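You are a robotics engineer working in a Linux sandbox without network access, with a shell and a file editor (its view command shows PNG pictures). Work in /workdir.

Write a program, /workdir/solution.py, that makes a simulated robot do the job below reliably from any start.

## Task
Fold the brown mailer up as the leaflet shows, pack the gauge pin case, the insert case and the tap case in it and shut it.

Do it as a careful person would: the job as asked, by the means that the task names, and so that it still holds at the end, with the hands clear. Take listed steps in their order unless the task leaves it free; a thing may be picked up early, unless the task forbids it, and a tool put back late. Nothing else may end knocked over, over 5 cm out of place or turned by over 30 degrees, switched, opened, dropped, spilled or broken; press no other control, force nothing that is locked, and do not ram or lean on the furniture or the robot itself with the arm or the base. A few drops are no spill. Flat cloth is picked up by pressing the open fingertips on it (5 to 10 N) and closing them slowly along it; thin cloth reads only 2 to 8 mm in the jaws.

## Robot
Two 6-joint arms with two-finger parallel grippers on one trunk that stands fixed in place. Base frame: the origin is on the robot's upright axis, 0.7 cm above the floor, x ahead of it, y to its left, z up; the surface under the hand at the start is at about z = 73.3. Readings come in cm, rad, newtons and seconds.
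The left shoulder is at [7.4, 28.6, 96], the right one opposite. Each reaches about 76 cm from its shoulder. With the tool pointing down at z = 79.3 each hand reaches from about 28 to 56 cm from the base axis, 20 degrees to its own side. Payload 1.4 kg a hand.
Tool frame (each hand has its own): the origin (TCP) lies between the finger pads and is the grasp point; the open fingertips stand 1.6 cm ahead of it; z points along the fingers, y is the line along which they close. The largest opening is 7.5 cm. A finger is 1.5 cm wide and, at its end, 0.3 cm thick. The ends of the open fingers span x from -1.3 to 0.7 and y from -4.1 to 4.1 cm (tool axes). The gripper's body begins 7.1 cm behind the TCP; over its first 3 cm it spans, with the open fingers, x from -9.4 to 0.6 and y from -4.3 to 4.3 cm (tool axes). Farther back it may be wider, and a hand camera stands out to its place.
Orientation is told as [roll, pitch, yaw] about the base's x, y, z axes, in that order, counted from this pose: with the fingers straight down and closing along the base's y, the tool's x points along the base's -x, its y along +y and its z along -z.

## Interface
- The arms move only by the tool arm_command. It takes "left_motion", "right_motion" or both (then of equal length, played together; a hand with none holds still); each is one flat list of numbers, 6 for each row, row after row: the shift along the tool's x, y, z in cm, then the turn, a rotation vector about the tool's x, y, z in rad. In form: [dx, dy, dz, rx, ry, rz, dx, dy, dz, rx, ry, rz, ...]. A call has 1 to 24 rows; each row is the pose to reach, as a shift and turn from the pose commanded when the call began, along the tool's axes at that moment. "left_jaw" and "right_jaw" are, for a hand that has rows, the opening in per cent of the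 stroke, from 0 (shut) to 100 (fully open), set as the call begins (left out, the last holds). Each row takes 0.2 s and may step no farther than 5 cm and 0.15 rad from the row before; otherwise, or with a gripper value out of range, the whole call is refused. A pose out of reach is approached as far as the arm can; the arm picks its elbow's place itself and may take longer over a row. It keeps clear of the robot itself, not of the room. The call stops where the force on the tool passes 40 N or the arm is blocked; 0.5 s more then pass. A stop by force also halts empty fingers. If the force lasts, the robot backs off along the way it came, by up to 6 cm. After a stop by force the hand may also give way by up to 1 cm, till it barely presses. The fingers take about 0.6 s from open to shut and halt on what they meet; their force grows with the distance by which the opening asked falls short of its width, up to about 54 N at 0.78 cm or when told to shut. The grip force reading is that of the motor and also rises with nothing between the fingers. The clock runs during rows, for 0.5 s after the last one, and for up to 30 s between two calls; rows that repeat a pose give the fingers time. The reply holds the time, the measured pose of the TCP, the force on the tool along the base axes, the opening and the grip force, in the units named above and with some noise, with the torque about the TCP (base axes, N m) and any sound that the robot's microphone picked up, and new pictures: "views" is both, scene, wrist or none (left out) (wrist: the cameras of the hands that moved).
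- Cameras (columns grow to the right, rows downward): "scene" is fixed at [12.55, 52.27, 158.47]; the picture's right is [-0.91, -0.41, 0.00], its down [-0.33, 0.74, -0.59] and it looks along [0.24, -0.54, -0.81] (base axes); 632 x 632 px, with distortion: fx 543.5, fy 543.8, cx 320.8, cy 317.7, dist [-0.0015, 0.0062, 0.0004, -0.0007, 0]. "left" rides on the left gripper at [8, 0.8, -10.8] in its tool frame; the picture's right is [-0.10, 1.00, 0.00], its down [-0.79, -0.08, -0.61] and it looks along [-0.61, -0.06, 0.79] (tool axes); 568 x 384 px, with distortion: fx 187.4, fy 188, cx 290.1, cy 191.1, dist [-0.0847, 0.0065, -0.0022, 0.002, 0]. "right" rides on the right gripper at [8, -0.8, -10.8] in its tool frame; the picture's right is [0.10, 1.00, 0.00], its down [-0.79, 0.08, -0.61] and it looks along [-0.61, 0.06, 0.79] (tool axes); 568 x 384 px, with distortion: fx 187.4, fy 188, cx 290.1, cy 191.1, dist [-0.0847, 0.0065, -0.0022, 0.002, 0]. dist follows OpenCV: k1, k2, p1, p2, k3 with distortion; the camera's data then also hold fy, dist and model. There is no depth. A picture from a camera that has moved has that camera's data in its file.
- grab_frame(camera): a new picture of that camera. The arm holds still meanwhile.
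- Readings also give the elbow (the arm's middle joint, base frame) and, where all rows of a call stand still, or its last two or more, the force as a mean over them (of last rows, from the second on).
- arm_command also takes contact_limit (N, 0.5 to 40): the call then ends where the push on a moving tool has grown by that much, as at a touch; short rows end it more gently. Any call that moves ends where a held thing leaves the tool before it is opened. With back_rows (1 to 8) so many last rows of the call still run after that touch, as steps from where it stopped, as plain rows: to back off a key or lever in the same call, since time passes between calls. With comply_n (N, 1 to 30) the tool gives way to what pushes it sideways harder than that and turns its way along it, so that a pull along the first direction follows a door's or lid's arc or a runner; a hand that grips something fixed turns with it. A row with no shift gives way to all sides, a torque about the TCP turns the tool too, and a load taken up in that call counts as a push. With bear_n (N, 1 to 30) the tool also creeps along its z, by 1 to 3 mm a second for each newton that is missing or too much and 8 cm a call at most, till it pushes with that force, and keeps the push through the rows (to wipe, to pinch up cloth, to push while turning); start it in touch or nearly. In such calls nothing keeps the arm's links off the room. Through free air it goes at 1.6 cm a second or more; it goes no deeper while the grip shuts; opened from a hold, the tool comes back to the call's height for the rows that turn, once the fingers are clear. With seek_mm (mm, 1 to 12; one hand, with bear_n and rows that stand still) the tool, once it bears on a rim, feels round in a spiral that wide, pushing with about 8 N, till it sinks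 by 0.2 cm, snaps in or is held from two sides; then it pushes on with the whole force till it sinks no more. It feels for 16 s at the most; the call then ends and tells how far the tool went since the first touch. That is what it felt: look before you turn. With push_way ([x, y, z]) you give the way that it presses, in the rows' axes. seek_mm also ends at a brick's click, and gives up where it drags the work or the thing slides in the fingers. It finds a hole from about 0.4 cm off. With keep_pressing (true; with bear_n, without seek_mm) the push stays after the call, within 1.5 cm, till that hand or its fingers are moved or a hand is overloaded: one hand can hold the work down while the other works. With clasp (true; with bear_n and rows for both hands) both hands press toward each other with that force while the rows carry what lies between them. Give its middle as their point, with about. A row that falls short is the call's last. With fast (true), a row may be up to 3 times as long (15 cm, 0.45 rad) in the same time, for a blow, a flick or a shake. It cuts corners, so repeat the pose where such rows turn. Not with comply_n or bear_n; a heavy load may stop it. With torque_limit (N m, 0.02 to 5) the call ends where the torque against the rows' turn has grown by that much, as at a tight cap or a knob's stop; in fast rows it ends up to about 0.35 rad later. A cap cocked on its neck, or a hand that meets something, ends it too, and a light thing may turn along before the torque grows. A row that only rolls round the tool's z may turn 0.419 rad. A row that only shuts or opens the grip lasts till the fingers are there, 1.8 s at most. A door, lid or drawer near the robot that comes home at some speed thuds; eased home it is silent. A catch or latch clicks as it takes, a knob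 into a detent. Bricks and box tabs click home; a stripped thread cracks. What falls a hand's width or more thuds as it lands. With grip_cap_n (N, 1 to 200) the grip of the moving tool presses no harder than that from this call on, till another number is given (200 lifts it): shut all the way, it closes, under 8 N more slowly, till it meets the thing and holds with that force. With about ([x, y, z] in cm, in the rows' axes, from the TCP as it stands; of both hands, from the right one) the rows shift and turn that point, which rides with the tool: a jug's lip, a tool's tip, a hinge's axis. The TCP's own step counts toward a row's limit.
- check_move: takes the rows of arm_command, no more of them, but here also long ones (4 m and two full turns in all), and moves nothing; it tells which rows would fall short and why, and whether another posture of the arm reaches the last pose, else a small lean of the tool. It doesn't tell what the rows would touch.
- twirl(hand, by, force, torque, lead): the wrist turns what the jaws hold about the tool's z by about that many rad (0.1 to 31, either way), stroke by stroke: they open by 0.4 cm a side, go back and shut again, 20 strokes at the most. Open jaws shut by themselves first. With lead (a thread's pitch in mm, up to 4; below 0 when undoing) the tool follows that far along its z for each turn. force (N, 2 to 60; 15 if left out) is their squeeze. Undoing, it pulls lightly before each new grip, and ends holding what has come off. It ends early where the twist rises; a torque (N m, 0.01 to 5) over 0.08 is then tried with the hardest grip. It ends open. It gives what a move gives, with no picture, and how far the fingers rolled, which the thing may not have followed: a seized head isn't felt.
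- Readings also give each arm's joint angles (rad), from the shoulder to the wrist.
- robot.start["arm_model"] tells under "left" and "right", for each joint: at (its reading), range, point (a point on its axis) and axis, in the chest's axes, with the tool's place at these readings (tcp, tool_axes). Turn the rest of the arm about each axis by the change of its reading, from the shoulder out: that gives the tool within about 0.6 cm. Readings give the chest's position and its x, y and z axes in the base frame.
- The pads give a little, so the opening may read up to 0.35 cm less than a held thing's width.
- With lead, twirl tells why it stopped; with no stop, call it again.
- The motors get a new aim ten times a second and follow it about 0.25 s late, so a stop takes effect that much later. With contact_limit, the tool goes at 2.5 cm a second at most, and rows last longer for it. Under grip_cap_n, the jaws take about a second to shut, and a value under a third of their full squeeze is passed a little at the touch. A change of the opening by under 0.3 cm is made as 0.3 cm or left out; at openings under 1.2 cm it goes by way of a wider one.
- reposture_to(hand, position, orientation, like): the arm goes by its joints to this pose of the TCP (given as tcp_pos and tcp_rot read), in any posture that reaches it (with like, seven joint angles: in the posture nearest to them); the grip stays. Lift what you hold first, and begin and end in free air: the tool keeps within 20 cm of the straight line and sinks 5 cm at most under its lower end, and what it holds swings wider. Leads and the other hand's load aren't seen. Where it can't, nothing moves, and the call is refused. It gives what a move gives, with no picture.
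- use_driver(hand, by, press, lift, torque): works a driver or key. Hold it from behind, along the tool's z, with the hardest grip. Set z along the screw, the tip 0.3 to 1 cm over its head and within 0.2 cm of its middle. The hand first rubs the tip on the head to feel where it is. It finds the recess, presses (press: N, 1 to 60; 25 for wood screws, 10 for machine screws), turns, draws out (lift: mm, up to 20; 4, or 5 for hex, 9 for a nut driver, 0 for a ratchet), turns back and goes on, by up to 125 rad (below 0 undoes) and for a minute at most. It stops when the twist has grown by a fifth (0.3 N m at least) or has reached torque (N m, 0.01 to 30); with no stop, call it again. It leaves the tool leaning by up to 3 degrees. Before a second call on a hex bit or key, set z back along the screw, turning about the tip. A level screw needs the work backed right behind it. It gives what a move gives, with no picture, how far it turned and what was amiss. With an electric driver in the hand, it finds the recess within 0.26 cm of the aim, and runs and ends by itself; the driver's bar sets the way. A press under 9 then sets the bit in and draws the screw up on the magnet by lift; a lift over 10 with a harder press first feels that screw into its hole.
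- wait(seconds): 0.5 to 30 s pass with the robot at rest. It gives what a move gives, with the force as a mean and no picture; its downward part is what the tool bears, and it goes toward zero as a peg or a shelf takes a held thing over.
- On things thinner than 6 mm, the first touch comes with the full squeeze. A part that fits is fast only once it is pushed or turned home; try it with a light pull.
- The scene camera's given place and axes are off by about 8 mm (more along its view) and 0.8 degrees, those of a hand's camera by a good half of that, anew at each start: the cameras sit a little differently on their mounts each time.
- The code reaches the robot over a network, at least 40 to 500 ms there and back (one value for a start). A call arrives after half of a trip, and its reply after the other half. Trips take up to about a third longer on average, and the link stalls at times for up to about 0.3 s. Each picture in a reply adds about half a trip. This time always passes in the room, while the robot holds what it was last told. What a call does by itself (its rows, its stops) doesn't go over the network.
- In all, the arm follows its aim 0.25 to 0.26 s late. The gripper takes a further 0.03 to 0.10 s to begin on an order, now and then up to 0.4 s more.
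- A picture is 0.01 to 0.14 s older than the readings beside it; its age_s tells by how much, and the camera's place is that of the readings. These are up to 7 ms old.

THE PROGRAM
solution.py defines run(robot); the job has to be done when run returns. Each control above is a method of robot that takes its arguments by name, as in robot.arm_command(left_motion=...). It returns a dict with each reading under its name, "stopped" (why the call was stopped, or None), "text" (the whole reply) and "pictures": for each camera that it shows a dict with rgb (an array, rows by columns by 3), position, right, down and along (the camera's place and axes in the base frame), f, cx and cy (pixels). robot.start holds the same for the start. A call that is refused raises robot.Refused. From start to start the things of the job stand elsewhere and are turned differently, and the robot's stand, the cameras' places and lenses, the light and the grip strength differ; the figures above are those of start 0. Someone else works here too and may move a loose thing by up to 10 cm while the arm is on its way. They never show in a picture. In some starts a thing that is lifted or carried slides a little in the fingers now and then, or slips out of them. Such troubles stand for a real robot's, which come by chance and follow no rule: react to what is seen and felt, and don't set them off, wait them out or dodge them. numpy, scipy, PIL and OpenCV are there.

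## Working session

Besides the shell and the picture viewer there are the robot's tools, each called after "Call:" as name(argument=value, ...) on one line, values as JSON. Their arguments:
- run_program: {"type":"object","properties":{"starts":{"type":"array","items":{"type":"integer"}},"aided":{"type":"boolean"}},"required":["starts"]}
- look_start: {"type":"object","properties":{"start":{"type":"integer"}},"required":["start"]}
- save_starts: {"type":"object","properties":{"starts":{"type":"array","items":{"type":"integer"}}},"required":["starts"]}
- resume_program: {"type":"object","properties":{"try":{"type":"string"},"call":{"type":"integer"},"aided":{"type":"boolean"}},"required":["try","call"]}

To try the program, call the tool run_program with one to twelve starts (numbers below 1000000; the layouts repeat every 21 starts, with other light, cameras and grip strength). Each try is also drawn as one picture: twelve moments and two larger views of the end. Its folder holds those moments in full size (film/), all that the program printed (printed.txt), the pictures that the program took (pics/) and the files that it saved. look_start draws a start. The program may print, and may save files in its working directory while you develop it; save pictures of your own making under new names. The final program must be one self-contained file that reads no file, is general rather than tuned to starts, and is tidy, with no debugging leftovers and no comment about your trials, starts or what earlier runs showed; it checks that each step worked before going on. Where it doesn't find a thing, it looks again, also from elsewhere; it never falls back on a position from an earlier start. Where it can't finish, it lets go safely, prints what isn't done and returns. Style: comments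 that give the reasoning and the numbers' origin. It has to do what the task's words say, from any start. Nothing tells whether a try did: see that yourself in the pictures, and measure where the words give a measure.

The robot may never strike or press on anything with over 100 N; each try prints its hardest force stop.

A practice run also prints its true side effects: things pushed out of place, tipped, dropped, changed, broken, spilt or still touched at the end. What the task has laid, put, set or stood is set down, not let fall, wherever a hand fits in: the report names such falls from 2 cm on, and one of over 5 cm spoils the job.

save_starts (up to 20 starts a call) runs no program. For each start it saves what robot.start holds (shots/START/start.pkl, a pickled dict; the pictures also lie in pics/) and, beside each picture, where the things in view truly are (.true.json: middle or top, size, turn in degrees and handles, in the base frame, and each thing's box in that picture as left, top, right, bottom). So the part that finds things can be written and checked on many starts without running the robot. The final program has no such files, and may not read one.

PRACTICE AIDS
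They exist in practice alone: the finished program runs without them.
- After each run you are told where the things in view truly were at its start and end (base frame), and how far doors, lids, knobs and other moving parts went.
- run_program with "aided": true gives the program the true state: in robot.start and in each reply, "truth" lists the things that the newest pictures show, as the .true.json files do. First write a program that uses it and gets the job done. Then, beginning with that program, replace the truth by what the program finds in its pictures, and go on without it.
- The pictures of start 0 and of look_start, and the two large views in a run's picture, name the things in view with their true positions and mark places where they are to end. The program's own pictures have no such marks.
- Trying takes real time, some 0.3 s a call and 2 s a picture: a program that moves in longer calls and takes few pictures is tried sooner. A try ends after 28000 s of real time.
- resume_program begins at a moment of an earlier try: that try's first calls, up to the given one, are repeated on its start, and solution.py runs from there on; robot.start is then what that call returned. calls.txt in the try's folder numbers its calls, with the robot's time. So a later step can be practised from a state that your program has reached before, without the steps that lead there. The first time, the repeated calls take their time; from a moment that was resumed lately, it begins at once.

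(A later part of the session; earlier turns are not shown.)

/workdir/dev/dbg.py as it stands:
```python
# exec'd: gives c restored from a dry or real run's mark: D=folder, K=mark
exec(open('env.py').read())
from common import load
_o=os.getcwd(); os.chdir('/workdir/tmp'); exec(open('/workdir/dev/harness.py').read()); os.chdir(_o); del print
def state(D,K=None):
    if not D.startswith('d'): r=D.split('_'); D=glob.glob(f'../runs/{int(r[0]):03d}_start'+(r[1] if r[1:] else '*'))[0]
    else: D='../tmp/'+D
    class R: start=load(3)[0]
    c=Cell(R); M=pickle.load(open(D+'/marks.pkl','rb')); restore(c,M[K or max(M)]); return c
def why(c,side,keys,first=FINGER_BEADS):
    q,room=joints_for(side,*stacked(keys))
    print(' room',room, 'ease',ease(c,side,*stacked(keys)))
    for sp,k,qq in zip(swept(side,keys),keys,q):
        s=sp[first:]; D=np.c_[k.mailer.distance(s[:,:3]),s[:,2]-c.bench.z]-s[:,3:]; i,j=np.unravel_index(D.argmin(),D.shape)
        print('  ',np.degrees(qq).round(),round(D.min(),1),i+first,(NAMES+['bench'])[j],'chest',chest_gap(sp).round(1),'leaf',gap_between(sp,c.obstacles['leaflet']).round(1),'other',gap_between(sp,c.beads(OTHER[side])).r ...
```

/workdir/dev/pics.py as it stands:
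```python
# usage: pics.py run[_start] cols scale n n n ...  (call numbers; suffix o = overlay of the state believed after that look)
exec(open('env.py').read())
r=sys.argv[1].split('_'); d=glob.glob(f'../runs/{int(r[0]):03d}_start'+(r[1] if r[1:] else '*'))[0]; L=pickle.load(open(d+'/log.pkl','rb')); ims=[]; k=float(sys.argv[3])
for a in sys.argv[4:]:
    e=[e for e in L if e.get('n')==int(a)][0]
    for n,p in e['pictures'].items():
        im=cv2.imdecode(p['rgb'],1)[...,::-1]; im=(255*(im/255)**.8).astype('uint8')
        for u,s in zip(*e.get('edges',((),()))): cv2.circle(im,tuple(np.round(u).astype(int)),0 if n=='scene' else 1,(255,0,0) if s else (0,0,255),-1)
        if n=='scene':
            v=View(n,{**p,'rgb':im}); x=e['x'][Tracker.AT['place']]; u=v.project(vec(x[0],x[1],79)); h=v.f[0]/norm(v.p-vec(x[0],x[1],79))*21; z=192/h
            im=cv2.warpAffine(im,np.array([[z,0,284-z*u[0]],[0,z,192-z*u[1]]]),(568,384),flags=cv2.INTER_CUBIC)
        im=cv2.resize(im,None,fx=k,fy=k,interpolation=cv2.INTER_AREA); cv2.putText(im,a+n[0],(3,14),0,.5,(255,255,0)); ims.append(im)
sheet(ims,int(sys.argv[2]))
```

```bash
cd /workdir; cat src/d_survey.py
```

```text
# ------------------------------------------------------------------ finding things

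PLAN = np.stack(np.meshgrid(np.arange(0, 96.0), np.arange(-70, 71.0), indexing="ij"), -1)


def from_above(tracker, views, paint, height=0.0):
    """A plan of the bench at 1 cm a cell: the mean over the views of paint(view), where they see it."""
    points = np.dstack([PLAN, np.full(PLAN.shape[:2], tracker.bench.z + height)])
    total, count = 0.0, 0.5
    for view in views:
        tracker.aim(view)
        uv = view.project(points)
        seen = sample(view.clear, uv / GRID) * (unit(points - view.p) @ view.R[:, 2] > 0.4)
        total, count = total + seen * sample(np.float32(paint(view)), uv), count + seen
    return np.float32(total / count)


def find_blank(tracker, views):
    """x, y and yaw of the flat blank: its outline is tried at every place and turn."""
    plan = from_above(tracker, views, lambda view: 2 * view.card * (view.light > 4.4) - 1)
    found = []
    for yaw in np.radians(np.arange(0, 360, 3)):
        shape = np.zeros((71, 71), np.float32)
        for panel in PANELS.values():
            cv2.fillPoly(shape, [np.int32(np.round((panel.outline @ turn(yaw * UP).T)[:, 1::-1] + 35))], 1)
        match = cv2.filter2D(plan, -1, 2 * shape - cv2.dilate(shape, np.ones((7, 7))), borderType=cv2.BORDER_CONSTANT)
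        found.append((match.max(), *PLAN.reshape(-1, 2)[match.argmax()], yaw))
    return max(found)[1:]


def find_bench_edge(tracker, views):
    """The near edge is the line along which all views get darker toward the robot.
    Lines on the floor show at a different place in each view."""
    y = np.arange(-40, 41.0)
    edge, slope = (grid.reshape(-1, 1) for grid in np.meshgrid(np.arange(12, 46, 0.5), np.arange(-0.3, 0.3, 0.015)))
    line = np.stack(np.broadcast_arrays(edge + slope * y, y, tracker.bench.z), -1)
    step = 0.0
    for view in views:
        tracker.aim(view)
        behind, before = view.project(line + [1, 0, 0]), view.project(line - [1, 0, 0])
        seen = sample(view.clear, before / GRID) * (sample(view.vote, behind / GRID) < -0.9)
        seen *= (sample(view.light, behind) > 4.6) & (unit(line - view.p) @ view.R[:, 2] > 0.4)
        step += (seen * np.clip(sample(view.light, behind) - sample(view.light, before) - 0.08, -0.2, 0.2)).sum(1)
    tracker.bench.edge, tracker.bench.slope = edge[step.argmax(), 0], slope[step.argmax(), 0]


def mailer_masks(mailer, view, level):
    """Where a view shows the mailer, with a margin of a few pixels; and where it hides what lies at a level."""
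    rays = view.rays(view.pixels)
    depth = card_hits(mailer, view.p, rays.reshape(-1, 3))[0].reshape(view.clear.shape)
    return [cv2.dilate(np.float32(depth < far), np.ones((3, 3))) for far in (np.inf, norm(view.on_level(rays, level) - view.p))]


def find_leaflet(cell, view):
    """The bench is smooth, so the leaflet is the largest patch of lines behind the blank."""
    lines = abs(cv2.GaussianBlur(view.light, (0, 0), 0.8) - cv2.GaussianBlur(view.light, (0, 0), 3)) > 0.025
    plan = from_above(cell.tracker, [view], lambda _: cv2.blur(np.float32(lines), (5, 5))) > 0.25
    spots = np.dstack([PLAN, np.full(PLAN.shape[:2], cell.bench.z)])
    plan &= cell.bench.holds(PLAN) & (cell.bench.inward(PLAN) > 30) & (cell.mailer.distance(spots).min(-1) > 2)
    count, labels = cv2.connectedComponents(np.uint8(plan))
    sizes = np.bincount(labels[plan], minlength=count)
    sheet = np.zeros(plan.shape, np.uint8)
    if sizes.max() > 110:   # more than a case covers
        cv2.fillConvexPoly(sheet, cv2.convexHull(np.argwhere(labels == sizes.argmax())[:, ::-1]), 1)
    sheet = np.maximum.accumulate(sheet, 0)
    cell.free = cell.bench.holds(PLAN + [2, 0]) & (cv2.dilate(sheet, np.ones((3, 3))) == 0)
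    rim = spots[(sheet > cv2.erode(sheet, np.ones((3, 3)))) & (PLAN.sum(-1) % 3 == 0) & (PLAN[..., 0] < 85)]
    # It leans back by some 30 degrees; the beads stand a little steeper than that.
    cell.obstacles["leaflet"] = beads(rim + [3, 0, 0], rim + [14, 0, 24], 6, 3.0).reshape(-1, 4)


# Each case's size, and how much a pixel has its colour (about 1): green, orange and purple.
Kind = namedtuple("Kind", "size tint")
CASES = {"gauge pin case": Kind(vec(7.4, 4.4, 1.7), lambda view: -view.red / 0.32),
         "insert case": Kind(vec(9.8, 4.0, 1.6), lambda view: view.red / 0.3),
         "tap case": Kind(vec(10.4, 2.6, 1.6), lambda view: -view.yellow / 0.4)}
Case = namedtuple("Case", "p yaw")   # p is the middle of its underside
# How much each pixel looks like the case or its label, is open to view, and looks like another case.
Sighting = namedtuple("Sighting", "view paint open_to others")


def case_beads(name, case):
    length, width, height = CASES[name].size
    local = np.vstack([beads((0.9 - length / 2, y, height / 2), (length / 2 - 0.9, y, height / 2), 6, 1.0)
                       for y in (0.9 - width / 2, width / 2 - 0.9)])
    return np.c_[case.p + local[:, :3] @ turn(case.yaw * UP).T, local[:, 3]]


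def in_box(mailer, point):
    return (abs((point - mailer.p) @ mailer.R)[:2] < (HALF_WIDTH, HALF_DEPTH)).all()


def note_case(cell, name, case):
    """Remembers where a case lies; if that is in the mailer, also in the floor's axes."""
    mailer = cell.mailer
    cell.cases[name], cell.obstacles[name] = case, case_beads(name, case)
    cell.inside.pop(name, None)
    if in_box(mailer, case.p):
        cell.inside[name] = Case((case.p - mailer.p) @ mailer.R, case.yaw - mailer.place[2])


def sighting(cell, view, name, level):
    """What a view shows of a case whose top is at the given level."""
    cell.tracker.aim(view)
    card, hidden = mailer_masks(cell.mailer, view, level)
    tints = {other: kind.tint(view) for other, kind in CASES.items()}
    # Card is a little red too, and more so in deep shade. Over the mailer only what is redder counts.
    shade = np.clip((4.1 - view.light) / 0.5, 0, 1.5)
    tints["insert case"] -= cv2.resize(card, view.light.shape[::-1]) * (0.9 + shade)
    paints = {other: np.float32(np.clip(tint, 0, 1) * (view.light > 2.6)) for other, tint in tints.items()}
    paint = paints.pop(name)
    rims = cv2.findContours(np.uint8(paint > 0.5), cv2.RETR_EXTERNAL, cv2.CHAIN_APPROX_SIMPLE)[0]
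    within = cv2.fillPoly(0 * paint, [cv2.convexHull(rim) for rim in rims], 0.9)
    label = cv2.erode(within, np.ones((3, 3))) * (view.light > 4.3)
    return Sighting(view, np.maximum(paint, label), view.clear * (1 - hidden), np.maximum(*paints.values()))


def fit_case(name, sightings, near, known):
    """The best fit of a case's outline within 4 cm of a spot, and how much of the outline was found.
    What the pictures leave open is settled by where the case was known to be."""
    length, width, height = CASES[name].size
    ticks = [(vec(t * length, s * width / 2, 0), vec(0, s, 0)) for t in np.linspace(-0.45, 0.45, 10) for s in (-1, 1)]
    ticks += [(vec(s * length / 2, t * width, 0), vec(s, 0, 0)) for t in np.linspace(-0.3, 0.3, 5) for s in (-1, 1)]
    rng = np.random.default_rng(0)
    tries = near * [1, 1, 0] + rng.uniform(-1, 1, (2500, 3)) * (4, 4, np.pi / 2)
    for gap in (1.0, 0.6, 0.4, 0.3):
        R, middle = turn(tries[:, 2:] * UP), tries * [1, 1, 0] + near * UP
        point, outward = (np.array(part) @ R.transpose(0, 2, 1) for part in zip(*ticks))
        point += middle[:, None]
        score, weight = -0.25 * np.minimum(norm(middle - known), 4), 8.0
        for view, paint, open_to, others in sightings:
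            # The outline runs along the foot of the sides that face the camera, else along their top.
            # Another case can hide only the foot. A view counts less where a pixel covers over 6 mm.
            facing = dot(outward, view.p - point)[..., None] > 0
            edge = point + height * UP * ~facing
            inner, outer = view.project(edge + 0.25 * (facing * UP - outward)), view.project(edge + gap * outward)
            seen = sample(view.clear, inner / GRID) * sample(open_to, outer / GRID)
            seen *= (1 - facing[..., 0] * sample(others, outer)) * min(0.6 / view.footprint(near), 1)
            score += (seen * (sample(paint, inner) - sample(paint, outer))).sum(-1)
            weight += seen.sum(-1)
        order = np.argsort(-score)[:12]
        best, match = tries[order], (score / weight)[order[0]]
        tries = np.r_[best, np.repeat(best, 30, 0) + rng.normal(0, gap / 3, (360, 3)) * [1, 1, 0.2]]
    return Case(vec(*best[0, :2], near[2]), best[0, 2]), match


def find_case(cell, views, name):
    """Looks for a case where it was, and where its colour shows most. False if it isn't seen well."""
    height = CASES[name].size[2]
    sightings = {view: sighting(cell, view, name, cell.bench.z + height) for view in views}
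    plan = from_above(cell.tracker, views, lambda view: cv2.blur(sightings[view].paint ** 2, (5, 5)), height / 2)
    plan = cv2.GaussianBlur(plan * cell.free, (0, 0), 2.0)
    peaks = (plan == cv2.dilate(plan, np.ones((7, 7)))) & (plan >= 0.15 * plan.max())
    spots = [vec(*spot, cell.bench.z) for spot in PLAN[peaks][np.argsort(-plan[peaks])[:3]]]
    known = vec(*cell.cases[name].p[:2], cell.bench.z) if name in cell.cases else spots[0]
    fits = [fit_case(name, sightings.values(), spot + 2 * HALF_CARD * in_box(cell.mailer, spot) * UP, known)
            for spot in [known] + [spot for spot in spots if norm(spot - known) > 2]]
    case, match = max(fits, key=lambda fit: fit[1])
    cell.cmatch = match #dbg
    if match > 0.2:
        note_case(cell, name, case)
    return match > 0.2


def survey(cell):
    """Finds the flat blank, and uses it as a chart to measure the errors of arms and cameras."""
    tracker = cell.tracker
    tracker.begin()
    for side in sorted(SIDE, key=lambda side: -SIDE[side] * cell.pose(side).p[1]):
        cell.travel(side, Pose(*chain(side, PARKED)[:2]), STROKE)
    rounds = [cell.views()]
    tracker.grey = {view.name: view.grey for view in rounds[0]}
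    for z, x, tip in (((0, -0.3, -1), (0, 1, 0), (38, 12, 12)), ((0.7, -0.4, -1), (0, 1, 0), (34, 12, 14)),
                      ((0.3, -0.8, -1), (-1, 0, 0), (40, 11, 12)), ((0.3, -0.2, -1), (-1, 0.6, 0), (44, 12, 9))):
        for side, s in SIDE.items():
            flip = vec(1, s, 1)
            cell.travel(side, Pose(tip * flip + cell.bench.z * UP, axes(z * flip, x * flip)))
        rounds.append(cell.views(*SIDE))
    for k, side in enumerate(SIDE):
        mounts = [tracker.find_fingertips(views[k], cell.arms[side].opening) for views in rounds]
        mounts = [mount for mount in mounts if mount is not None]
        if mounts:
            tracker.reset(tracker.AT[side + "_mount"][:3], np.median(mounts, 0), 0.06)
    every = sum(rounds, [])
    tracker.reset(tracker.AT["place"], find_blank(tracker, every), [2, 2, 0.1])
    for views in rounds:
        for view in views[:2]:
            tracker.moved_to(view.name, view.q)
        cell.match = tracker.fit(views[:2], WIDE); print('  round',round(cell.match,2))
        if cell.match < 0.5 - 0.05 * cell.failures:
            raise Trouble("the blank was not seen well, or has been moved meanwhile")
    scene = rounds[0][2]
    tracker.point_scene(scene)
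    tracker.fit([scene], WIDE)
    find_bench_edge(tracker, every)
    find_leaflet(cell, scene)
    for name in CASES:
        find_case(cell, every, name)
    cell.surveyed = True
    tell(cell,'survey'); print('  edge',cell.bench.edge,round(cell.bench.slope,2),'leaflet',cell.obstacles['leaflet'][:,0].min(initial=99)-3); [tellcase(cell,n) for n in cell.cases]


WIDE = (2.5, 1.5, 1.0, 0.6, 0.4, 0.25, 0.25)


def anywhere(crease, low, high):
    return [{crease: angle} for angle in np.arange(low, high + 1, 3.0)]


def look(cell, *doubts, shift=0.4):
    """Brings the mailer's state up to date. It may have slid by `shift`, and each doubt lists the
    settings that some creases may have. Where it isn't there, it is sought farther afield."""
    tracker, views = cell.tracker, cell.views()
    steady = ~swinging(name for folds in doubts for name in folds[0])
    before, results = (tracker.x, tracker.P), []
    for reach, swing in ((shift, 0.1 * shift), (13, 0.8)):
        tracker.x, tracker.P = before[0].copy(), before[1].copy()
        if reach >= 1:
            tracker.search_place(views, reach, swing, steady)
        tracker.reset(tracker.AT["place"], tracker.part("place"), min(reach, 2) * vec(1, 1, 0.08))
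        for folds in doubts:
            tracker.choose(views, folds)
        results.append((tracker.fit(views, WIDE[1 + (reach < 1):]), tracker.x, tracker.P))
        if results[-1][0] > 0.6:
            break
    cell.match, tracker.x, tracker.P = max(results, key=lambda result: result[0])
    tracker.refresh()
    for name, case in list(cell.inside.items()):
        note_case(cell, name, Case(cell.mailer.point(case.p), case.yaw + cell.mailer.place[2]))
    return views
```

```bash
cd /workdir; cat src/a_base.py src/b_vision.py
```

```text
"""Folds a flat mailer, packs three cases in it and shuts it.

Lengths are in cm, forces in N, joint angles in rad and crease angles in degrees.
"""
import itertools
import re
from collections import namedtuple
from contextlib import suppress
from functools import partial

import cv2
import numpy as np
from scipy.spatial.transform import Rotation

UP = np.array([0.0, 0.0, 1.0])
SIDE = {"left": 1, "right": -1}
OTHER = {"left": "right", "right": "left"}


class Trouble(Exception):
    """A step cannot be done as things stand."""


# ------------------------------------------------------------------ geometry

def vec(*parts):
    return np.array(parts, float)


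def unit(v):
    v = np.asarray(v, float)
    return v / (np.linalg.norm(v, axis=-1, keepdims=True) + 1e-12)


def norm(v):
    return np.linalg.norm(v, axis=-1)


def dot(a, b):
    return (a * b).sum(-1)


def sind(a):
    return np.sin(np.radians(a))


def cosd(a):
    return np.cos(np.radians(a))


def wrap(a):
    return (a + np.pi) % (2 * np.pi) - np.pi


def turn(rotvec):
    return Rotation.from_rotvec(rotvec).as_matrix()


def turn_of(matrix):
    return Rotation.from_matrix(matrix).as_rotvec()


def axes(z, x):
    """Axes with the given z, and x as near to the given one as may be."""
    z = unit(z)
    x = unit(np.asarray(x, float) - z * np.dot(x, z))
    return np.c_[x, np.cross(z, x), z]


# ------------------------------------------------------------------ the arms

# A hand's pose is that of the point midway between the fingertips, TIP ahead of the TCP.
# push and twist are the force and the torque that it is to put on the work there.
Pose = namedtuple("Pose", "p R push twist", defaults=(np.zeros(3), np.zeros(3)))
TIP = 1.6
STROKE = 7.5

# Link lengths and joint ranges, as robot.start["arm_model"] gives them.
SHOULDER = vec(6, 30, 96)
UPPER_ARM, FOREARM, WRIST_LINK, ELBOW_ZERO = 26.4, 25.225, 7.4, 1.811
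WRIST = vec(-4.4, 0, -16.63 - TIP)
Q_LOW = vec(-2.58, -1.535, 0.035, -1.535, 0.035, -2.059)
Q_HIGH = vec(3.01, 2.059, 3.054, 1.535, 3.106, 2.059)

Chain = namedtuple("Chain", "p R points axes")


def chain(side, q):
    """The tip's pose, and a point on and the direction of each joint axis; q is (..., 6)."""
    s = SIDE[side]
    q1, q2, q3, q4, q5, q6 = np.moveaxis(np.asarray(q, float), -1, 0)[..., None]
    out = np.cos(q1) * vec(1, 0, 0) - s * np.sin(q1) * vec(0, 1, 0)
    across = np.cos(q1) * vec(0, 1, 0) + s * np.sin(q1) * vec(1, 0, 0)

    def rising(a):
        return np.cos(a) * out + np.sin(a) * UP

    root = SHOULDER * [1, s, 1] + 0 * out
    shoulder = root + 2 * out
    elbow = shoulder + UPPER_ARM * rising(np.pi / 2 - q2)
    knuckle = elbow + FOREARM * rising(ELBOW_ZERO - q2 - q3)
    pitch = np.pi / 2 - q2 - q3 - q4
    wrist = knuckle + WRIST_LINK * rising(pitch)
    pivot = rising(pitch + np.pi / 2)
    z = np.sin(q5) * rising(pitch) - s * np.cos(q5) * across
    level = np.sin(q5) * across + s * np.cos(q5) * rising(pitch)
    x = -np.cos(q6) * pivot - s * np.sin(q6) * level
    y = np.cos(q6) * level - s * np.sin(q6) * pivot
    R = np.stack([x, y, z], -1)
    return Chain(wrist - R @ WRIST, R, np.stack([root, shoulder, elbow, knuckle, wrist, wrist], -2),
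                 np.stack([-s * UP + 0 * out, across, across, across, s * pivot, -s * z], -2))


def joints_for(side, p, R):
    """Joint angles for tip poses, and how far (rad) they stay inside the arm's limits."""
    s = SIDE[side]
    x, y, z = np.moveaxis(R, -1, 0)
    wrist = p + R @ WRIST - SHOULDER * [1, s, 1]
    out = unit(wrist * [1, 1, 0])
    pitch = np.arctan2(dot(z, out), -z[..., 2]) - np.pi / 2
    pivot = -np.sin(pitch)[..., None] * out + np.cos(pitch)[..., None] * UP
    far = dot(wrist, out) - 2 - WRIST_LINK * np.cos(pitch)
    high = wrist[..., 2] - WRIST_LINK * np.sin(pitch)
    span = np.hypot(far, high)
    bend = np.arccos(np.clip((span ** 2 - UPPER_ARM ** 2 - FOREARM ** 2) / (2 * UPPER_ARM * FOREARM), -1, 1))
    rise = np.arctan2(high, far) + np.arctan2(FOREARM * np.sin(bend), UPPER_ARM + FOREARM * np.cos(bend))
    q2 = np.pi / 2 - rise
    q3 = ELBOW_ZERO - np.pi / 2 + bend
    q = np.stack([-s * np.arctan2(out[..., 1], out[..., 0]), q2, q3, np.pi / 2 - pitch - q2 - q3,
                  np.arccos(np.clip(s * np.cross(z, out)[..., 2], -1, 1)),
                  np.arctan2(-s * dot(y, pivot), -dot(x, pivot))], -1)
    return q, np.minimum(np.minimum(q - Q_LOW, Q_HIGH - q).min(-1), (UPPER_ARM + FOREARM - span) / 10)


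def jacobian(side, q):
    """The tip's shift (cm) and turn for one rad of each joint, 6 x 6."""
    c = chain(side, q)
    return np.r_[np.cross(c.axes, c.p - c.points).T, c.axes.T]


def beads(a, b, count, radius):
    """A row of spheres (x, y, z, r) from a to b."""
    centres = np.linspace(a, b, count, axis=-2)
    return np.concatenate([centres, np.full(centres.shape[:-1] + (1,), radius)], -1)


# Spheres that fill the hand, in the tip's axes, sized from the robot's description and its
# pictures. A finger is a flat triangle: straight on the camera's side, with a heel opposite.
FINGER = np.vstack([beads((0.4, 0.15, -0.15), (-0.4, 0.15, -0.15), 2, 0.15),
                    beads((0.35, 0.25, -1.3), (-1.5, 0.25, -1.3), 3, 0.25),
                    beads((0.25, 0.35, -2.6), (-2.7, 0.35, -2.6), 3, 0.35),
                    beads((0, 0.65, -4.3), (-4.4, 0.65, -4.3), 4, 0.65),
                    beads((-0.5, 1.1, -7), (-8.3, 1.1, -7), 5, 1.2)])
PALM = np.vstack([beads((-0.5, y, -9.6), (-8.3, y, -9.6), 4, 1.5) for y in (-3.2, 0, 3.2)]
                 + [beads((-4.4, 0, -12.5), (-4.4, 0, -19), 3, 3.3), [(-8.3, 0, -12, 1.6)],
                    beads((0, 0, -13.9), (6, 0, -13.5), 4, 1.0), [(8.7, 0, -13.3, 2.2)]])
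TIP_BEADS = 2 * np.count_nonzero(FINGER[:, 2] > -2)
FINGER_BEADS = 2 * len(FINGER)
HAND_BEADS = FINGER_BEADS + len(PALM)


def arm_beads(side, q, opening, *load):
    """Spheres that fill the fingers from the tips on, the rest of the hand and the arm, in that order."""
    c = chain(side, q)
    finger = FINGER + [0, opening / 2, 0, 0]
    local = np.vstack([np.hstack([finger, finger * [1, -1, 1, 1]]).reshape(-1, 4), PALM, *load])
    centres = local[:, :3] @ np.swapaxes(c.R, -1, -2) + c.p[..., None, :]
    hand = np.concatenate([centres, 0 * centres[..., :1] + local[:, 3:]], -1)
    _, shoulder, elbow, knuckle, wrist, _ = np.moveaxis(c.points, -2, 0)
    motor = SIDE[side] * c.axes[..., 4, :]
    along = unit(knuckle - elbow)
    crank = elbow + 5.8 * np.cross(along, c.axes[..., 1, :]) + 1.4 * along
    return np.concatenate([hand, beads(wrist + 3.5 * motor, wrist + 7 * motor, 2, 3.5),
                           beads(knuckle, knuckle, 1, 4.4), beads(knuckle, crank, 7, 3.5),
                           beads(crank, elbow, 2, 5.2), beads(elbow, (elbow + shoulder) / 2, 4, 3.5)], -2)


# ------------------------------------------------------------------ the mailer

HALF_CARD = 0.15
HALF_DEPTH = 5.4   # from the floor's middle to the front and back creases
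HALF_WIDTH = 9.8   # to the side creases
HEIGHT = 5.8
BLANK_MIDDLE = vec(0, 4.5, 0)   # centre of the least circle round the flat blank

Panel = namedtuple("Panel", "parent outward crease outline")


def blank_panels():
    """The flat blank, measured in its pictures.

    The origin is the floor's middle, y points to the lid, and left is -x. A panel hangs on its
    parent by a crease that lies `crease` from the origin, square to `outward`.
    """
    def mirror(outline):
        return [(-x, y) for x, y in reversed(outline)]

    def flip(outline):
        return [(x, -y) for x, y in reversed(outline)]

    def whole(half):
        return half + mirror(half)

    ear = [(9.5, 5.68), (14.2, 5.68), (14.5, 6.0), (14.5, 9.5), (12.0, 10.85), (9.5, 11.08)]
    inner = [(21.98, 1.7), (22.25, 1.8), (22.25, 3.8), (21.98, 3.9), (21.98, 4.82), (16.3, 5.15)]
    wing = [(8.7, 11.5), (10.4, 12.1), (11.7, 13.2), (12.9, 14.8), (13.6, 16.3), (13.6, 19.3), (8.7, 21.1)]
    rows = {
        "floor": (None, (0, 1), 0, whole([(9.8, -5.4), (9.8, 5.4)])),
        "front wall": ("floor", (0, -1), 5.4,
                       whole([(0.55, -10.25), (0.95, -10.65), (1.1, -11.2), (9.5, -11.2), (9.5, -5.4)])),
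        "back wall": ("floor", (0, 1), 5.4, whole([(9.5, 5.4), (9.5, 11.2)])),
        "lid": ("back wall", (0, 1), 11.2, whole([(8.7, 11.2), (8.7, 21.7)])),
        "tuck flap": ("lid", (0, 1), 21.7,
                      whole([(8.35, 21.7), (8.15, 25.0), (7.8, 25.95), (7.2, 26.55), (6.3, 26.9)])),
    }
    for side, s, place in (("right", 1, list), ("left", -1, mirror)):
        rows[side + " front ear"] = ("front wall", (s, 0), 9.5, place(flip(ear)))
        rows[side + " back ear"] = ("back wall", (s, 0), 9.5, place(ear))
        rows[side + " outer wall"] = ("floor", (s, 0), 9.8,
                                      place([(9.8, -5.55), (15.6, -5.55), (15.6, 5.55), (9.8, 5.55)]))
        rows[side + " wall top"] = (side + " outer wall", (s, 0), 15.6,
                                    place([(15.6, -5.2), (16.3, -5.2), (16.3, 5.2), (15.6, 5.2)]))
        rows[side + " inner wall"] = (side + " wall top", (s, 0), 16.3, place(flip(inner) + inner))
        rows[side + " lid wing"] = ("lid", (s, 0), 8.7, place(wing))
    return {name: Panel(parent, vec(*outward, 0), crease, np.c_[outline, np.zeros(len(outline))])
            for name, (parent, outward, crease, outline) in rows.items()}


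PANELS = blank_panels()
NAMES = list(PANELS)
CREASES = NAMES[1:]
# Maps of the blank at 1 mm a cell, with its origin at cell 300: each panel, and the distance to it.
PANEL_MASKS = np.array([cv2.fillPoly(np.zeros((600, 600), np.uint8), [np.int32(panel.outline[:, :2] * 10 + 300.5)], 1)
                        for panel in PANELS.values()]) > 0
PANEL_AWAY = np.array([cv2.distanceTransform(np.uint8(~mask), cv2.DIST_L2, 5) / 10 for mask in PANEL_MASKS])


class Mailer:
    """The floor's place p and axes R, and the angle of each crease."""

    def __init__(self, p, R, angles=None):
        self.p, self.R = p, R
        self.angles = {**dict.fromkeys(CREASES, 0.0), **(angles or {})}
        self.place = vec(p[0], p[1], np.arctan2(R[1, 0] - R[0, 1], R[0, 0] + R[1, 1]))
        self.frames = {"floor": (p, R)}
        for name in CREASES:
            parent, outward, crease, _ = PANELS[name]
            origin, M = self.frames[parent]
            bend = cv2.Rodrigues(np.radians(self.angles[name]) * vec(outward[1], -outward[0], 0))[0]
            self.frames[name] = (origin + M @ (outward - bend @ outward) * crease, M @ bend)
        self.origins = np.array([self.frames[name][0] for name in NAMES])
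        self.axes = np.array([self.frames[name][1] for name in NAMES])

    def bent(self, angles):
        return Mailer(self.p, self.R, {**self.angles, **angles})

    def put(self, place):
        return Mailer(vec(place[0], place[1], self.p[2]), turn(place[2] * UP), self.angles)

    def tilted(self, degrees, about, lift=0.0):
        """Turned by a rotation vector about a point, both in the floor's axes, and then lifted."""
        R = self.R @ turn(np.radians(degrees))
        return Mailer(self.point(about) - R @ vec(*about) + lift * UP, R, self.angles)

    def point(self, local, panel="floor"):
        origin, M = self.frames[panel]
        return origin + np.asarray(local, float) @ M.T

    def spread(self, points, panels):
        """Where points of the blank are, each on the panel with the given number."""
        return self.origins[panels] + np.einsum("nij,nj->ni", self.axes[panels], points)

    def pose(self, tip, z, x, push=(0, 0, 0), twist=(0, 0, 0), panel="floor"):
        """A hand's pose, given in the axes of one panel."""
        M = self.frames[panel][1]
        return Pose(self.point(tip, panel), M @ axes(z, x), M @ vec(*push), M @ vec(*twist))

    def distance(self, points):
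        """From each point to each panel."""
        local = np.einsum("...nj,njk->...nk", points[..., None, :] - self.origins, self.axes)
        x, y = np.moveaxis(np.clip(local[..., :2] * 10 + 300.5, 0, 599).astype(int), -1, 0)
        aside = PANEL_AWAY[np.arange(len(NAMES)), y, x] + np.maximum(abs(local[..., :2]).max(-1) - 30, 0)
        return np.hypot(aside, local[..., 2]) - HALF_CARD


# ------------------------------------------------------------------ pictures

GRID = 4   # every fourth pixel is enough to compare areas


def sample(image, uv):
    """The image at the pixels uv (..., 2); zero beyond its border."""
    flat = np.clip(uv, -9, 3000).astype(np.float32).reshape(-1, 2)
    count = len(flat)
    rows = np.resize(flat, (count // 1024 + 1, 1024, 2))
    values = cv2.remap(image, rows, None, cv2.INTER_LINEAR)
    return values.reshape((-1,) + image.shape[2:])[:count].reshape(uv.shape[:-1] + image.shape[2:])


class View:
    """One picture, its camera, and how much each pixel looks like card."""

    def __init__(self, name, picture, grey=None):
        self.name, self.rgb = name, picture["rgb"]
        self.p = np.array(picture["position"], float)
        self.R = axes(picture["along"], picture["right"])
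        self.f = vec(picture["f"], picture.get("fy", picture["f"]))
        self.centre = vec(picture["cx"], picture["cy"])
        self.dist = np.array(picture.get("dist", np.zeros(5)), float)
        logs = np.log(cv2.GaussianBlur(self.rgb.astype(np.float32), (0, 0), 0.8) + 8)
        self.light = logs.mean(-1)
        tint = logs[..., :2] - logs[..., 1:]
        self.grey = self.commonest_tint(tint) if grey is None else grey
        self.red, self.yellow = np.moveaxis(tint - self.grey, -1, 0)
        # Against the grey bench, card has 0.2 to 0.7 more log(red / blue), whatever the light.
        self.card = np.clip((self.red + self.yellow) / 0.33, 0, 1) * (self.red > -0.15)
        rows, columns = self.light.shape
        self.pixels = np.stack(np.meshgrid(np.arange(0, columns, GRID), np.arange(0, rows, GRID)), -1)

    def commonest_tint(self, tint):
        """The camera's colour cast: the bench is the commonest bright, nearly grey thing."""
        pale = tint[(self.light > 4.7) & (norm(tint) < 0.16)]
        if len(pale) < 500:
            return np.zeros(2, np.float32)
        grey = np.median(pale, 0)
        for _ in range(3):
            grey = np.median(pale[norm(pale - grey) <= np.median(norm(pale - grey))], 0)
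        return grey

    def project(self, points):
        local = (points - self.p) @ self.R
        x, y = np.moveaxis(local[..., :2] / np.maximum(local[..., 2:], 0.05), -1, 0)
        k1, k2, p1, p2, _ = self.dist
        r2 = np.minimum(x * x + y * y, 9)
        gain = 1 + k1 * r2 + k2 * r2 * r2 + np.clip(2 * p1 * y + 2 * p2 * x, -0.1, 0.1)
        return np.stack([x * gain + p2 * r2, y * gain + p1 * r2], -1) * self.f + self.centre

    def rays(self, uv):
        flat = ((uv - self.centre) / self.f).reshape(-1, 1, 2)
        xy = cv2.undistortPointsIter(flat, np.eye(3), self.dist, None, None, (cv2.TERM_CRITERIA_COUNT, 12, 0))
        return unit(np.c_[xy[:, 0], np.ones(len(xy))] @ self.R.T).reshape(uv.shape[:-1] + (3,))
< truncated lines 342-434 >
...[:, 2] > 0.4)
    return Edges(*(part[seen] for part in (point, uv, normal, across, panel, np.isinf(depth[len(far):]))))


def edge_strength(view, edges, reach):
    """How much like the expected edge the picture looks, pixel by pixel across each edge."""
    steps = np.arange(-reach - 1, reach + 2)
    line = edges.uv[:, None] + steps[:, None] * edges.normal[:, None]
    aside = 2.0 * edges.normal[:, None, ::-1] * [1, -1]
    uv = np.stack([line - aside, line, line + aside])
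    card, light = sample(view.card, uv).mean(0), sample(view.light, uv).mean(0)
    clear = sample(view.clear, uv / GRID).min(0) > 0.99
    colour = (card[:, :-2] - card[:, 2:]) / 0.3 * edges.silhouette[:, None]
    shade = abs(light[:, :-2] - light[:, 2:]) / 0.2
    # Where the colour changes it alone counts: flutes and shadows make false steps in the shade.
    strength = np.where(colour.max(1, keepdims=True, initial=0) > 0.7, colour, shade)
    return strength * (clear[:, :-2] & clear[:, 2:])


def fingertip_pixel(view, pose, opening, sign):
    """Where one fingertip's corner shows: the best match of a dark wedge near its nominal place."""
    wedge = vec((0.55, 0.03, 0), (0.55, 0.2, 0), (0.6, 0.65, -2.4), (-2.8, 0, -2.4), (-0.7, 0, -0.15))
    uv = view.project(pose.p + ((wedge + [0, opening / 2, 0]) * [1, sign, 1]) @ pose.R.T)
    zoom, half, reach = 4, 8, 18
    template = np.ones((2 * half * zoom + 1,) * 2, np.float32)
    cv2.fillConvexPoly(template, cv2.convexHull(np.int32(np.round((uv - uv[0] + half) * zoom))), 0)
    ticks = np.arange(-(half + reach) * zoom, (half + reach) * zoom + 1) / zoom
    patch = sample(np.exp(view.light), uv[0] + np.stack(np.meshgrid(ticks, ticks), -1))
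    match = cv2.matchTemplate(patch, cv2.GaussianBlur(template, (0, 0), zoom), cv2.TM_CCOEFF_NORMED)
    _, score, _, at = cv2.minMaxLoc(match)
    return uv[0] + np.array(at) / zoom - reach, score


# ------------------------------------------------------------------ keeping track

class Bench:
    """The work top: its height, its near edge (x = edge + slope * y), and its free depth."""

    def __init__(self):
        self.z, self.edge, self.slope, self.depth = 74.0, 15.0, 0.0, 65.0

    def inward(self, points):
        return points[..., 0] - self.edge - self.slope * points[..., 1]

    def holds(self, points):
        return (self.inward(points) > 1) & (self.inward(points) < self.depth) & (abs(points[..., 1] - 5) < 63)


def spans(**sizes):
    ends = np.cumsum(list(sizes.values()))
    return {name: np.arange(end - size, end) for (name, size), end in zip(sizes.items(), ends)}


class Tracker:
    """A Kalman filter over all that the pictures can tell.

    It holds each arm's joint offsets (a steady part, and one that drifts with the posture), how
    each camera sits, the bench's height, and the mailer's pose and crease angles.
    """

    AT = spans(left_offset=6, left_drift=6, left_mount=6, right_offset=6, right_drift=6, right_mount=6,
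               scene=6, bench=1, place=3, lift=3, creases=len(CREASES))
    DRIFT = np.radians(vec(0.12, 0.15, 0.15, 0.25, 0.25, 0.3))

    def __init__(self, start, poses):
        self.bench = Bench()
        self.grey, self.given, self.posture = {}, {}, {}
        for name, picture in start["pictures"].items():
            view = View(name, picture)
            p, R = poses[name][:2] if name in SIDE else (np.zeros(3), np.eye(3))
            self.given[name] = ((view.p - p) @ R, R.T @ view.R)
        self.begin()

    def begin(self):
        """Starts afresh, with the spreads that the robot's description names."""
        arm = np.r_[np.radians([0.7, 0.7, 0.7, 1.8, 1.8, 1.8]), self.DRIFT, [0.5] * 3, [0.007] * 3]
        spread = np.r_[arm, arm, [1.0] * 3, [0.014] * 3, 1.0, np.full(6 + len(CREASES), 0.002)]
        self.x = np.zeros(len(spread))
        self.x[self.AT["bench"]] = Bench().z
        self.P = np.diag(spread ** 2)
        self.refresh()

    def part(self, name):
        return self.x[self.AT[name]]

    def offset(self, side):
        """True joint angles minus their readings."""
        return self.part(side + "_offset") + self.part(side + "_drift")

    def refresh(self):
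        (x, y, yaw), (lift, roll, pitch) = self.part("place"), self.part("lift")
        self.bench.z = self.part("bench")[0]
        self.mailer = Mailer(vec(x, y, self.bench.z + HALF_CARD + lift), turn([roll, pitch, 0]) @ turn(yaw * UP),
                             dict(zip(CREASES, np.degrees(self.part("creases")))))

    def reset(self, index, value, spread):
        self.x[index] = value
        self.P[index, :] = self.P[:, index] = 0
        self.P[index, index] = np.square(spread)
        self.refresh()

    def crease_index(self, name):
        return self.AT["creases"][CREASES.index(name)]

    def assume(self, angles, spread=3.0):
        for name, angle in angles.items():
            self.reset(self.crease_index(name), np.radians(angle), np.radians(spread))

    def expect(self, mailer, spread):
        """Sets the floor's pose. Off the bench, its height and tilt are uncertain too."""
        lift = np.r_[mailer.p[2] - self.bench.z - HALF_CARD, turn_of(mailer.R @ turn(-mailer.place[2] * UP))[:2]]
        aloft = norm(lift * [1, 20, 20]) > 0.8
        self.reset(self.AT["place"], mailer.place, spread * vec(1, 1, 0.08))
        self.reset(self.AT["lift"], lift * aloft, vec(0.8, 0.06, 0.06) * aloft + 0.002)

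    def moved_to(self, side, q):
        """The drift is forgotten over about a radian of joint travel."""
        keep = np.exp(-norm(q - self.posture.get(side, q)))
        at = self.AT[side + "_drift"]
        self.posture[side] = q
        self.x[at] *= keep
        self.P[at, :] *= keep
        self.P[:, at] *= keep
        self.P[at, at] += (1 - keep ** 2) * self.DRIFT ** 2

    def aim(self, view):
        """Puts a view's camera where it is believed to be. Returns the state's entries that move
        it, and for each the twist (turn, shift of the origin) that it gives the camera."""
        p, R = self.given[view.name]
        if view.name in SIDE:
            arm = chain(view.name, view.q + self.offset(view.name))
            error, pivot, M = self.part(view.name + "_mount"), arm.p, arm.R
            view.p = pivot + M @ turn(error[3:]) @ (p + error[:3])
        else:
            error, M = self.part("scene"), np.eye(3)
            view.p = pivot = p + error[:3]
        view.R = M @ turn(error[3:]) @ R
        twists = np.r_[np.c_[np.zeros((3, 3)), M.T], np.c_[M.T, np.cross(pivot, M.T)]]
        if view.name not in SIDE:
            return self.AT["scene"], twists
        joints = np.c_[arm.axes, np.cross(arm.points, arm.axes)]
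        return np.concatenate([self.AT[view.name + k] for k in ("_offset", "_drift", "_mount")]), \
            np.r_[joints, joints, twists]

    def view(self, name, picture, spheres):
        view = View(name, picture, self.grey.get(name))
        view.q = self.posture.get(name)
        self.aim(view)
        view.mask_out(spheres, self.bench)
        return view

    def find_fingertips(self, view, opening):
        """The open fingertips, a known way apart, show where the camera sits on its hand."""
        self.aim(view)
        arm = chain(view.name, view.q + self.offset(view.name))
        found, scores = zip(*(fingertip_pixel(view, arm, opening, sign) for sign in (1, -1)))
        if min(scores) < 0.8:
            return None
        corners = arm.p + vec((0.55, opening / 2 + 0.07, 0), (0.55, -opening / 2 - 0.07, 0)) @ arm.R.T
        off_ray = [np.eye(3) - np.outer(ray, ray) for ray in view.rays(np.array(found))]
        camera = np.linalg.solve(sum(off_ray), sum(M @ corner for M, corner in zip(off_ray, corners)))
        return self.part(view.name + "_mount")[:3] + (camera - view.p) @ arm.R

    def search_place(self, views, shift, swing, panels=EVERY_PANEL):
        """Slides and turns the mailer by up to so much, till its panels show as card in all views."""
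        mailer, rng = self.mailer, np.random.default_rng(0)
        points = mailer.spread(FACE_POINT, FACE_PANEL)[panels[FACE_PANEL]] - mailer.p
        span = vec(shift, shift, swing)
        tries = np.r_[np.zeros((1, 3)), rng.uniform(-1, 1, (int(200 + 40 * shift ** 2 * swing), 3)) * span]
        for scatter in (1.2, 0.6, 0.3, 0):
            moved = points @ turn(tries[:, 2:] * UP).transpose(0, 2, 1) + mailer.p + (tries * [1, 1, 0])[:, None]
            votes = np.hstack([sample(view.vote, view.project(moved) / GRID) for view in views])
            # Bench where card should be speaks clearly; card may be any panel, so it counts less.
            score = np.minimum(votes, 0.25 * votes).sum(-1) - np.square(tries / span).sum(-1)
            best = tries[np.argsort(-score)[:12]]
            tries = np.r_[best, np.repeat(best, 25, 0) + rng.normal(0, scatter, (300, 3)) * [1, 1, 0.08]]
        self.x[self.AT["place"]] += best[0]
        self.refresh()

    def point_scene(self, view):
        """Turns the scene camera till the blank shows where it lies. From so far off, the error
        of its given axes can come to several cm, which is too much for a fit of edges."""
        state, middle = self.x.copy(), self.mailer.point(BLANK_MIDDLE)
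        self.aim(view)
        self.search_place([view], 9, 0.03)
        state[self.AT["scene"][3:]] += np.cross(unit(self.mailer.point(BLANK_MIDDLE) - view.p), unit(middle - view.p))
        self.x = state
        self.refresh()

    def likeliest(self, views, shapes, moving):
        """Of shapes that differ in the moving panels, the one that agrees best with the pictures."""
        scores = np.zeros(len(shapes))
        corners = np.concatenate([shape.point(PANELS[name].outline, name)
                                  for shape in shapes[::4] + shapes[-1:] for name in np.array(NAMES)[moving]])
        for view in views:
            rays, vote = view.rays(view.pixels).reshape(-1, 3), view.vote.ravel()
            middle = unit(unit(corners - view.p).mean(0))
            near = (vote != 0) & (rays @ middle > (unit(corners - view.p) @ middle).min() - 0.005)
            rays, vote, light = rays[near], vote[near], view.light[::GRID, ::GRID].ravel()[near]
            behind, steady = card_hits(self.mailer, view.p, rays, ~moving)
            pixel = norm(corners - view.p).mean() / view.f[0]
            for k, shape in enumerate(shapes):
                # Each panel should show as card, and in one shade; its edges should show as edges.
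                depth, panel = card_hits(shape, view.p, rays, moving)
                panel = np.where(depth < behind, panel, steady)
                area = vote[panel >= 0].sum()
                for index in np.unique(panel[(panel >= 0) & (vote > 0.5)]):
                    shades = light[(panel == index) & (vote > 0.5)]
                    area -= 0.8 * np.minimum(abs(shades - np.median(shades)) / 0.25, 1).sum()
                edges = visible_edges(shape, view, moving)
                distinct = np.unique(np.int32(edges.uv * pixel / 0.5) @ [1, 9999], return_index=True)[1]
                strength = edge_strength(view, edges, int(np.clip(0.15 / pixel, 2, 4))).max(1, initial=0)[distinct]
                scores[k] += area * (GRID * pixel) ** 2 + 0.6 * (np.minimum(strength, 1) - 0.5).sum()
        self.scores = scores #dbg
        return shapes[np.argmax(scores)]

    def choose(self, views, folds):
        """Of several settings of the same creases, takes the one that suits the pictures best."""
        best = self.likeliest(views, [self.mailer.bent(fold) for fold in folds], swinging(folds[0]))
        self.assume({name: best.angles[name] for name in folds[0]}, 4.0)

    def fit(self, views, reaches=(0.8, 0.5, 0.3, 0.25)):
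        """Pulls the whole state to the edges found within so many cm of the expected ones.
        Returns the share of the outline that was found."""
        prior, known = self.x.copy(), np.linalg.inv(self.P)
        for reach in reaches:
            H, g = known.copy(), known @ (prior - self.x)
            matched, expected = 0, 1
            for view in views:
                index, twists = self.aim(view)
                edges = visible_edges(self.mailer, view)
                if len(edges.uv) < 5:
                    continue
                miss, found = self.edge_misses(view, edges, reach)
                # Each edge point's motion across its line of sight, for each entry of the state.
                lever = np.c_[np.cross(edges.point, edges.across), edges.across]
                J = np.zeros((len(miss), len(self.x)))
                J[:, index] = -lever @ twists.T
                self.fill_mailer_columns(J, edges)
                # Neighbouring points err alike, so each counts as a ninth of a measurement.
                error = np.hypot(0.05, 0.5 * norm(edges.point - view.p) / view.f[0]) * np.where(edges.silhouette, 1, 2)
                weight = found / (1 + (miss / np.maximum(reach / 3, error)) ** 2) / (3 * error) ** 2
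                H += J.T @ (J * weight[:, None])
                g += J.T @ (weight * miss)
                matched += (found & edges.silhouette & (abs(miss) < 0.2)).sum()
                expected += edges.silhouette.sum()
            self.x += np.linalg.solve(H, g)
            self.refresh()
        self.P = np.linalg.inv(H)
        for view in views:
            self.aim(view)
        return matched / expected

    @staticmethod
    def edge_misses(view, edges, reach):
        """How far (cm) across each expected edge the best real one lies, and whether there is one."""
        scale = ((view.project(edges.point + 0.05 * edges.across) - edges.uv) * edges.normal).sum(-1) / 0.05
        limit = np.clip(reach * scale, 2.5, 30)
        steps = np.arange(-int(limit.max()) - 1, int(limit.max()) + 2)
        strength = edge_strength(view, edges, steps[-1])
        at = np.argmax(strength * np.maximum(1 - 0.5 * (steps / limit[:, None]) ** 2, 0) * (abs(steps) <= limit[:, None]), 1)
        rows, at = np.arange(len(at)), np.clip(at, 1, len(steps) - 2)
        before, peak, after = (strength[rows, at + k] for k in (-1, 0, 1))
        fraction = np.clip((after - before) / np.maximum(4 * peak - 2 * before - 2 * after, 1e-3), -1, 1)
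        return (steps[at] + fraction) / scale, peak > 0.5

    def fill_mailer_columns(self, J, edges):
        mailer = self.mailer
        moment = np.cross(edges.point - mailer.p, edges.across)
        J[:, self.AT["bench"]] = edges.across[:, 2:]
        J[:, self.AT["place"]] = np.c_[edges.across[:, :2], moment[:, 2]]
        J[:, self.AT["lift"]] = np.c_[edges.across[:, 2], moment[:, :2]]
        for name in CREASES:
            panel = PANELS[name]
            axis = mailer.frames[name][1] @ vec(panel.outward[1], -panel.outward[0], 0)
            on = CARRIED[name][edges.panel]
            arm = edges.point[on] - mailer.point(panel.outward * panel.crease, name)
            J[on, self.crease_index(name)] = np.cross(arm, edges.across[on]) @ axis
```

```bash
cd /workdir; ls runs | tail -12; d=$(ls -d runs/062*105); ls $d; head -60 $d/printed.txt | cut -c1-220; ls $d/pics | head -60
```

```text
059_start19
059_start8
060_start19
061_start19
062_start104
062_start105
062_start107
062_start108
062_start109
062_start110
062_start112
062_start114
calls.txt
film
film.png
log.pkl
marks.pkl
out.txt
pics
printed.txt
solution.py
000_left.json
000_left.png
000_right.json
000_right.png
000_scene.json
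000_scene.png
004_left.json
004_left.png
005_right.json
005_right.png
006_scene.json
006_scene.png
009_left.json
009_left.png
011_right.json
011_right.png
015_left.json
015_left.png
016_right.json
016_right.png
020_left.json
020_left.png
021_right.json
021_right.png
025_left.json
025_left.png
026_right.json
026_right.png
030_left.json
030_left.png
031_right.json
031_right.png
032_scene.json
032_scene.png
035_left.json
035_left.png
037_right.json
037_right.png
041_left.json
041_left.png
042_right.json
042_right.png
046_left.json
046_left.png
047_right.json
047_right.png
051_left.json
051_left.png
052_right.json
052_right.png
055_right.json
055_right.png
059_left.json
059_left.png
061_left.json
061_left.png
062_right.json
062_right.png
063_scene.json
063_scene.png
```

```bash
cd /workdir/dev; head -50 ../runs/062_start105/out.txt | cut -c1-240; cat resurvey.py; cat rp.py; python3 pics.py 62_105 4 0.6 4 5 6 9 11 15 16 20 21 25 26 30
```

```text
  round 0.49
find the mailer: the blank was not seen well, or has been moved meanwhile
TROUBLE 7 ['carry_out', 'survey']
  round 0.48
  round 0.49
  round 0.54
  round 0.6
  round 0.53
  >> 42 survey [38.3 -3.  74.9] -39 | 37.2 -4.1 74.7 -42.0 0 
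  edge 23.0 -0.01 leaflet 68.0
  cs 42 gauge 0.26 [ 31.  -27.5] 32 | [28.9, -28.2, 75.4] 29.0 0
  cs 42 tap c 0.26 [ 54.  -37.5] 177 | [51.4, -39.7, 75.4] 176.0 0
== MARK 42 find the mailer t 74.5 cpu 5
  cs 44 inser 0.23 [48.8 23.2] 170 | [36.2, 35.1, 75.4] 78.0 0
== MARK 44 find the insert case t 80.8 cpu 5
  pick insert case left {'slant': 20, 'flip': 3.141592653589793, 'tilt': 0, 'room': 2.6}
pry the front wall up: the insert case is not to be seen
TROUBLE 18 ['carry_out', 'pry', 'arrange', 'make_room', 'pick_up', 'must_see']
  cs 53 tap c 0.59 [ 52.8 -35.6] 175 | [51.4, -39.7, 75.4] 176.0 0
  >> 53 recovered 0.47 [38.3 -3.  74.9] -39 | 37.2 -4.1 74.7 -42.0 0 FW=43/0
  drag [ 38.32  -3.01 -39.39] [ 42.   0. -40.] goal [ 42.   0. -40.]
  >> 64 dragged 0.72 [41.4 -0.8 74.9] -41 | 40.5 -2.0 74.8 -43.0 0 FW=44/0
  fold left {'name': 'front wall', 'opening': 2.0, 'grasp': Grasp(panel='front wall', along=5, slant=60, camera=-1)}
    80 l in at [ 5.2 -8.   2.5] err [ 0.2 -0.1  0.1] [-0. -0.  0.] F [-5.  3.  2.] T [ 5. -4.  6.] w 2.01
fold the front wall: the left hand has missed the card
TROUBLE 10 ['carry_out', 'fold_wall', 'pinch']
  >> 90 recovered 0.54 [41.5 -0.8 74.9] -41 | 40.5 -2.0 74.8 -43.0 0 FW=43/0
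  fold left {'name': 'front wall', 'opening': 2.0, 'grasp': Grasp(panel='front wall', along=5, slant=60, camera=-1)}
    99 l in at [ 5.1 -7.9  2.7] err [0.1 0.  0.4] [-0. -0. -0.] F [-5.  1.  2.] T [7. 1. 9.] w 2.01
fold the front wall: the left hand has missed the card
TROUBLE 10 ['carry_out', 'fold_wall', 'pinch']
  >> 109 recovered 0.57 [41.5 -0.8 74.9] -41 | 40.5 -2.0 74.8 -43.0 0 FW=79/0
  back left {'shift': 7, 'side': 'left', 'yielding': 30, 'tilt': 25, 'held': Grasp(panel='front wall', along=5.5, slant=110, camera=-1)}
fold the back wall: the right hand has missed the card
TROUBLE 13 ['carry_out', 'raise_back_wall', 'take_hold', 'pinch']
  >> 128 recovered 0.52 [41.5 -0.8 74.9] -41 | 40.5 -2.0 74.8 -43.0 0 FW=79/0
  back left {'shift': 7, 'side': 'left', 'yielding': 30, 'tilt': 25, 'held': Grasp(panel='front wall', along=5.5, slant=110, camera=-1)}
fold the back wall: the right hand has missed the card
TROUBLE 13 ['carry_out', 'raise_back_wall', 'take_hold', 'pinch']
  >> 148 recovered 0.51 [41.5 -0.8 74.9] -41 | 40.5 -2.0 74.8 -43.0 0 FW=79/0
  back left {'shift': 7, 'side': 'left', 'yielding': 45, 'tilt': 25, 'held': Grasp(panel='front wall', along=5.5, slant=110, camera=-1)}
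fold the back wall: the right hand has missed the card
TROUBLE 13 ['carry_out', 'raise_back_wall', 'take_hold', 'pinch']
  >> 165 recovered 0.52 [41.6 -0.8 74.9] -41 | 40.5 -2.0 74.8 -43.0 0 FW=79/0
  back left {'shift': 7, 'side': 'left', 'yielding': 45, 'tilt': 25, 'held': Grasp(panel='front wall', along=5.5, slant=110, camera=-1)}
fold the back wall: the right hand has missed the card
TROUBLE 13 ['carry_out', 'raise_back_wall', 'take_hold', 'pinch']
  >> 182 recovered 0.52 [41.6 -0.8 74.9] -41 | 40.5 -2.0 74.8 -43.0 0 FW=79/0
  back left {'shift': 7, 'side': 'left', 'yielding': 30, 'tilt': 25, 'held': Grasp(panel='front wall', along=5.5, slant=110, camera=-1)}
fold the back wall: the right hand has missed the card
# replays the survey of logged runs
exec(open('dbg.py').read()); exec(open('logs.py').read())
def dec(e): return dict(e,pictures={n:dict(p,rgb=cv2.imdecode(p['rgb'],1)[...,::-1].copy()) for n,p in e['pictures'].items()})
tell=tellcase=lambda *a:0
for d in sorted(glob.glob('../runs/'+sys.argv[1])):
    L=pickle.load(open(d+'/log.pkl','rb')); G=[e for e in L[:40] if 'x' in e]; T={t['name']:t for e in L[:22] for t in e.get('truth') or []}
    class R:
        start=L[0]
        def grab_frame(s,camera): return dec(G.pop(0))
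    c=Cell(R()); c.travel=lambda *a:c.take(G[0]); _p=print; print=lambda *a:0
    M=[]; f=c.tracker.fit; c.tracker.fit=lambda *a:M.append(_fit(c.tracker,*a)) or M[-1]; c.views=lambda *a:_views(c,*a)
    try: survey(c)
    except Trouble as t: _p(t)
    print=_p; print(d[8:],np.round(M,2),(c.tracker.part('scene')*[1,1,1,57,57,57]).round(1),(c.mailer.p-T['brown mailer']['centre']).round(1),[float(norm((c.cases[n].p-T[n]['centre'])[:2]).round(1)) if n in c.cases else None for n in CASES],c.obstacles['leaflet'][:,0].min(initial=99)-3)
# exec'd: replay(run, mark) gives a cell whose robot returns the logged replies
exec(open('dbg.py').read())
def replay(D,K):
    c=state(D,K); r=D.split('_'); d=glob.glob(f'../runs/{int(r[0]):03d}_start'+r[1])[0]; L={e.get('n',0):e for e in pickle.load(open(d+'/log.pkl','rb'))}
    class R:
        Refused=KeyError; start=L.get(K,L[0]); n=K
        def __getattr__(s,name):
            def f(**k):
                R.n+=1; e=L[R.n]; assert ('x' in e)==(name=='grab_frame'),(R.n,name)
                return dict(e,pictures={n:dict(p,rgb=cv2.imdecode(p['rgb'],1)[...,::-1].copy()) for n,p in e['pictures'].items()})
            return f
    c.robot=Spy(R()); c.robot.n=K; c.robot.cell=c; c.take(R.start); return c
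```

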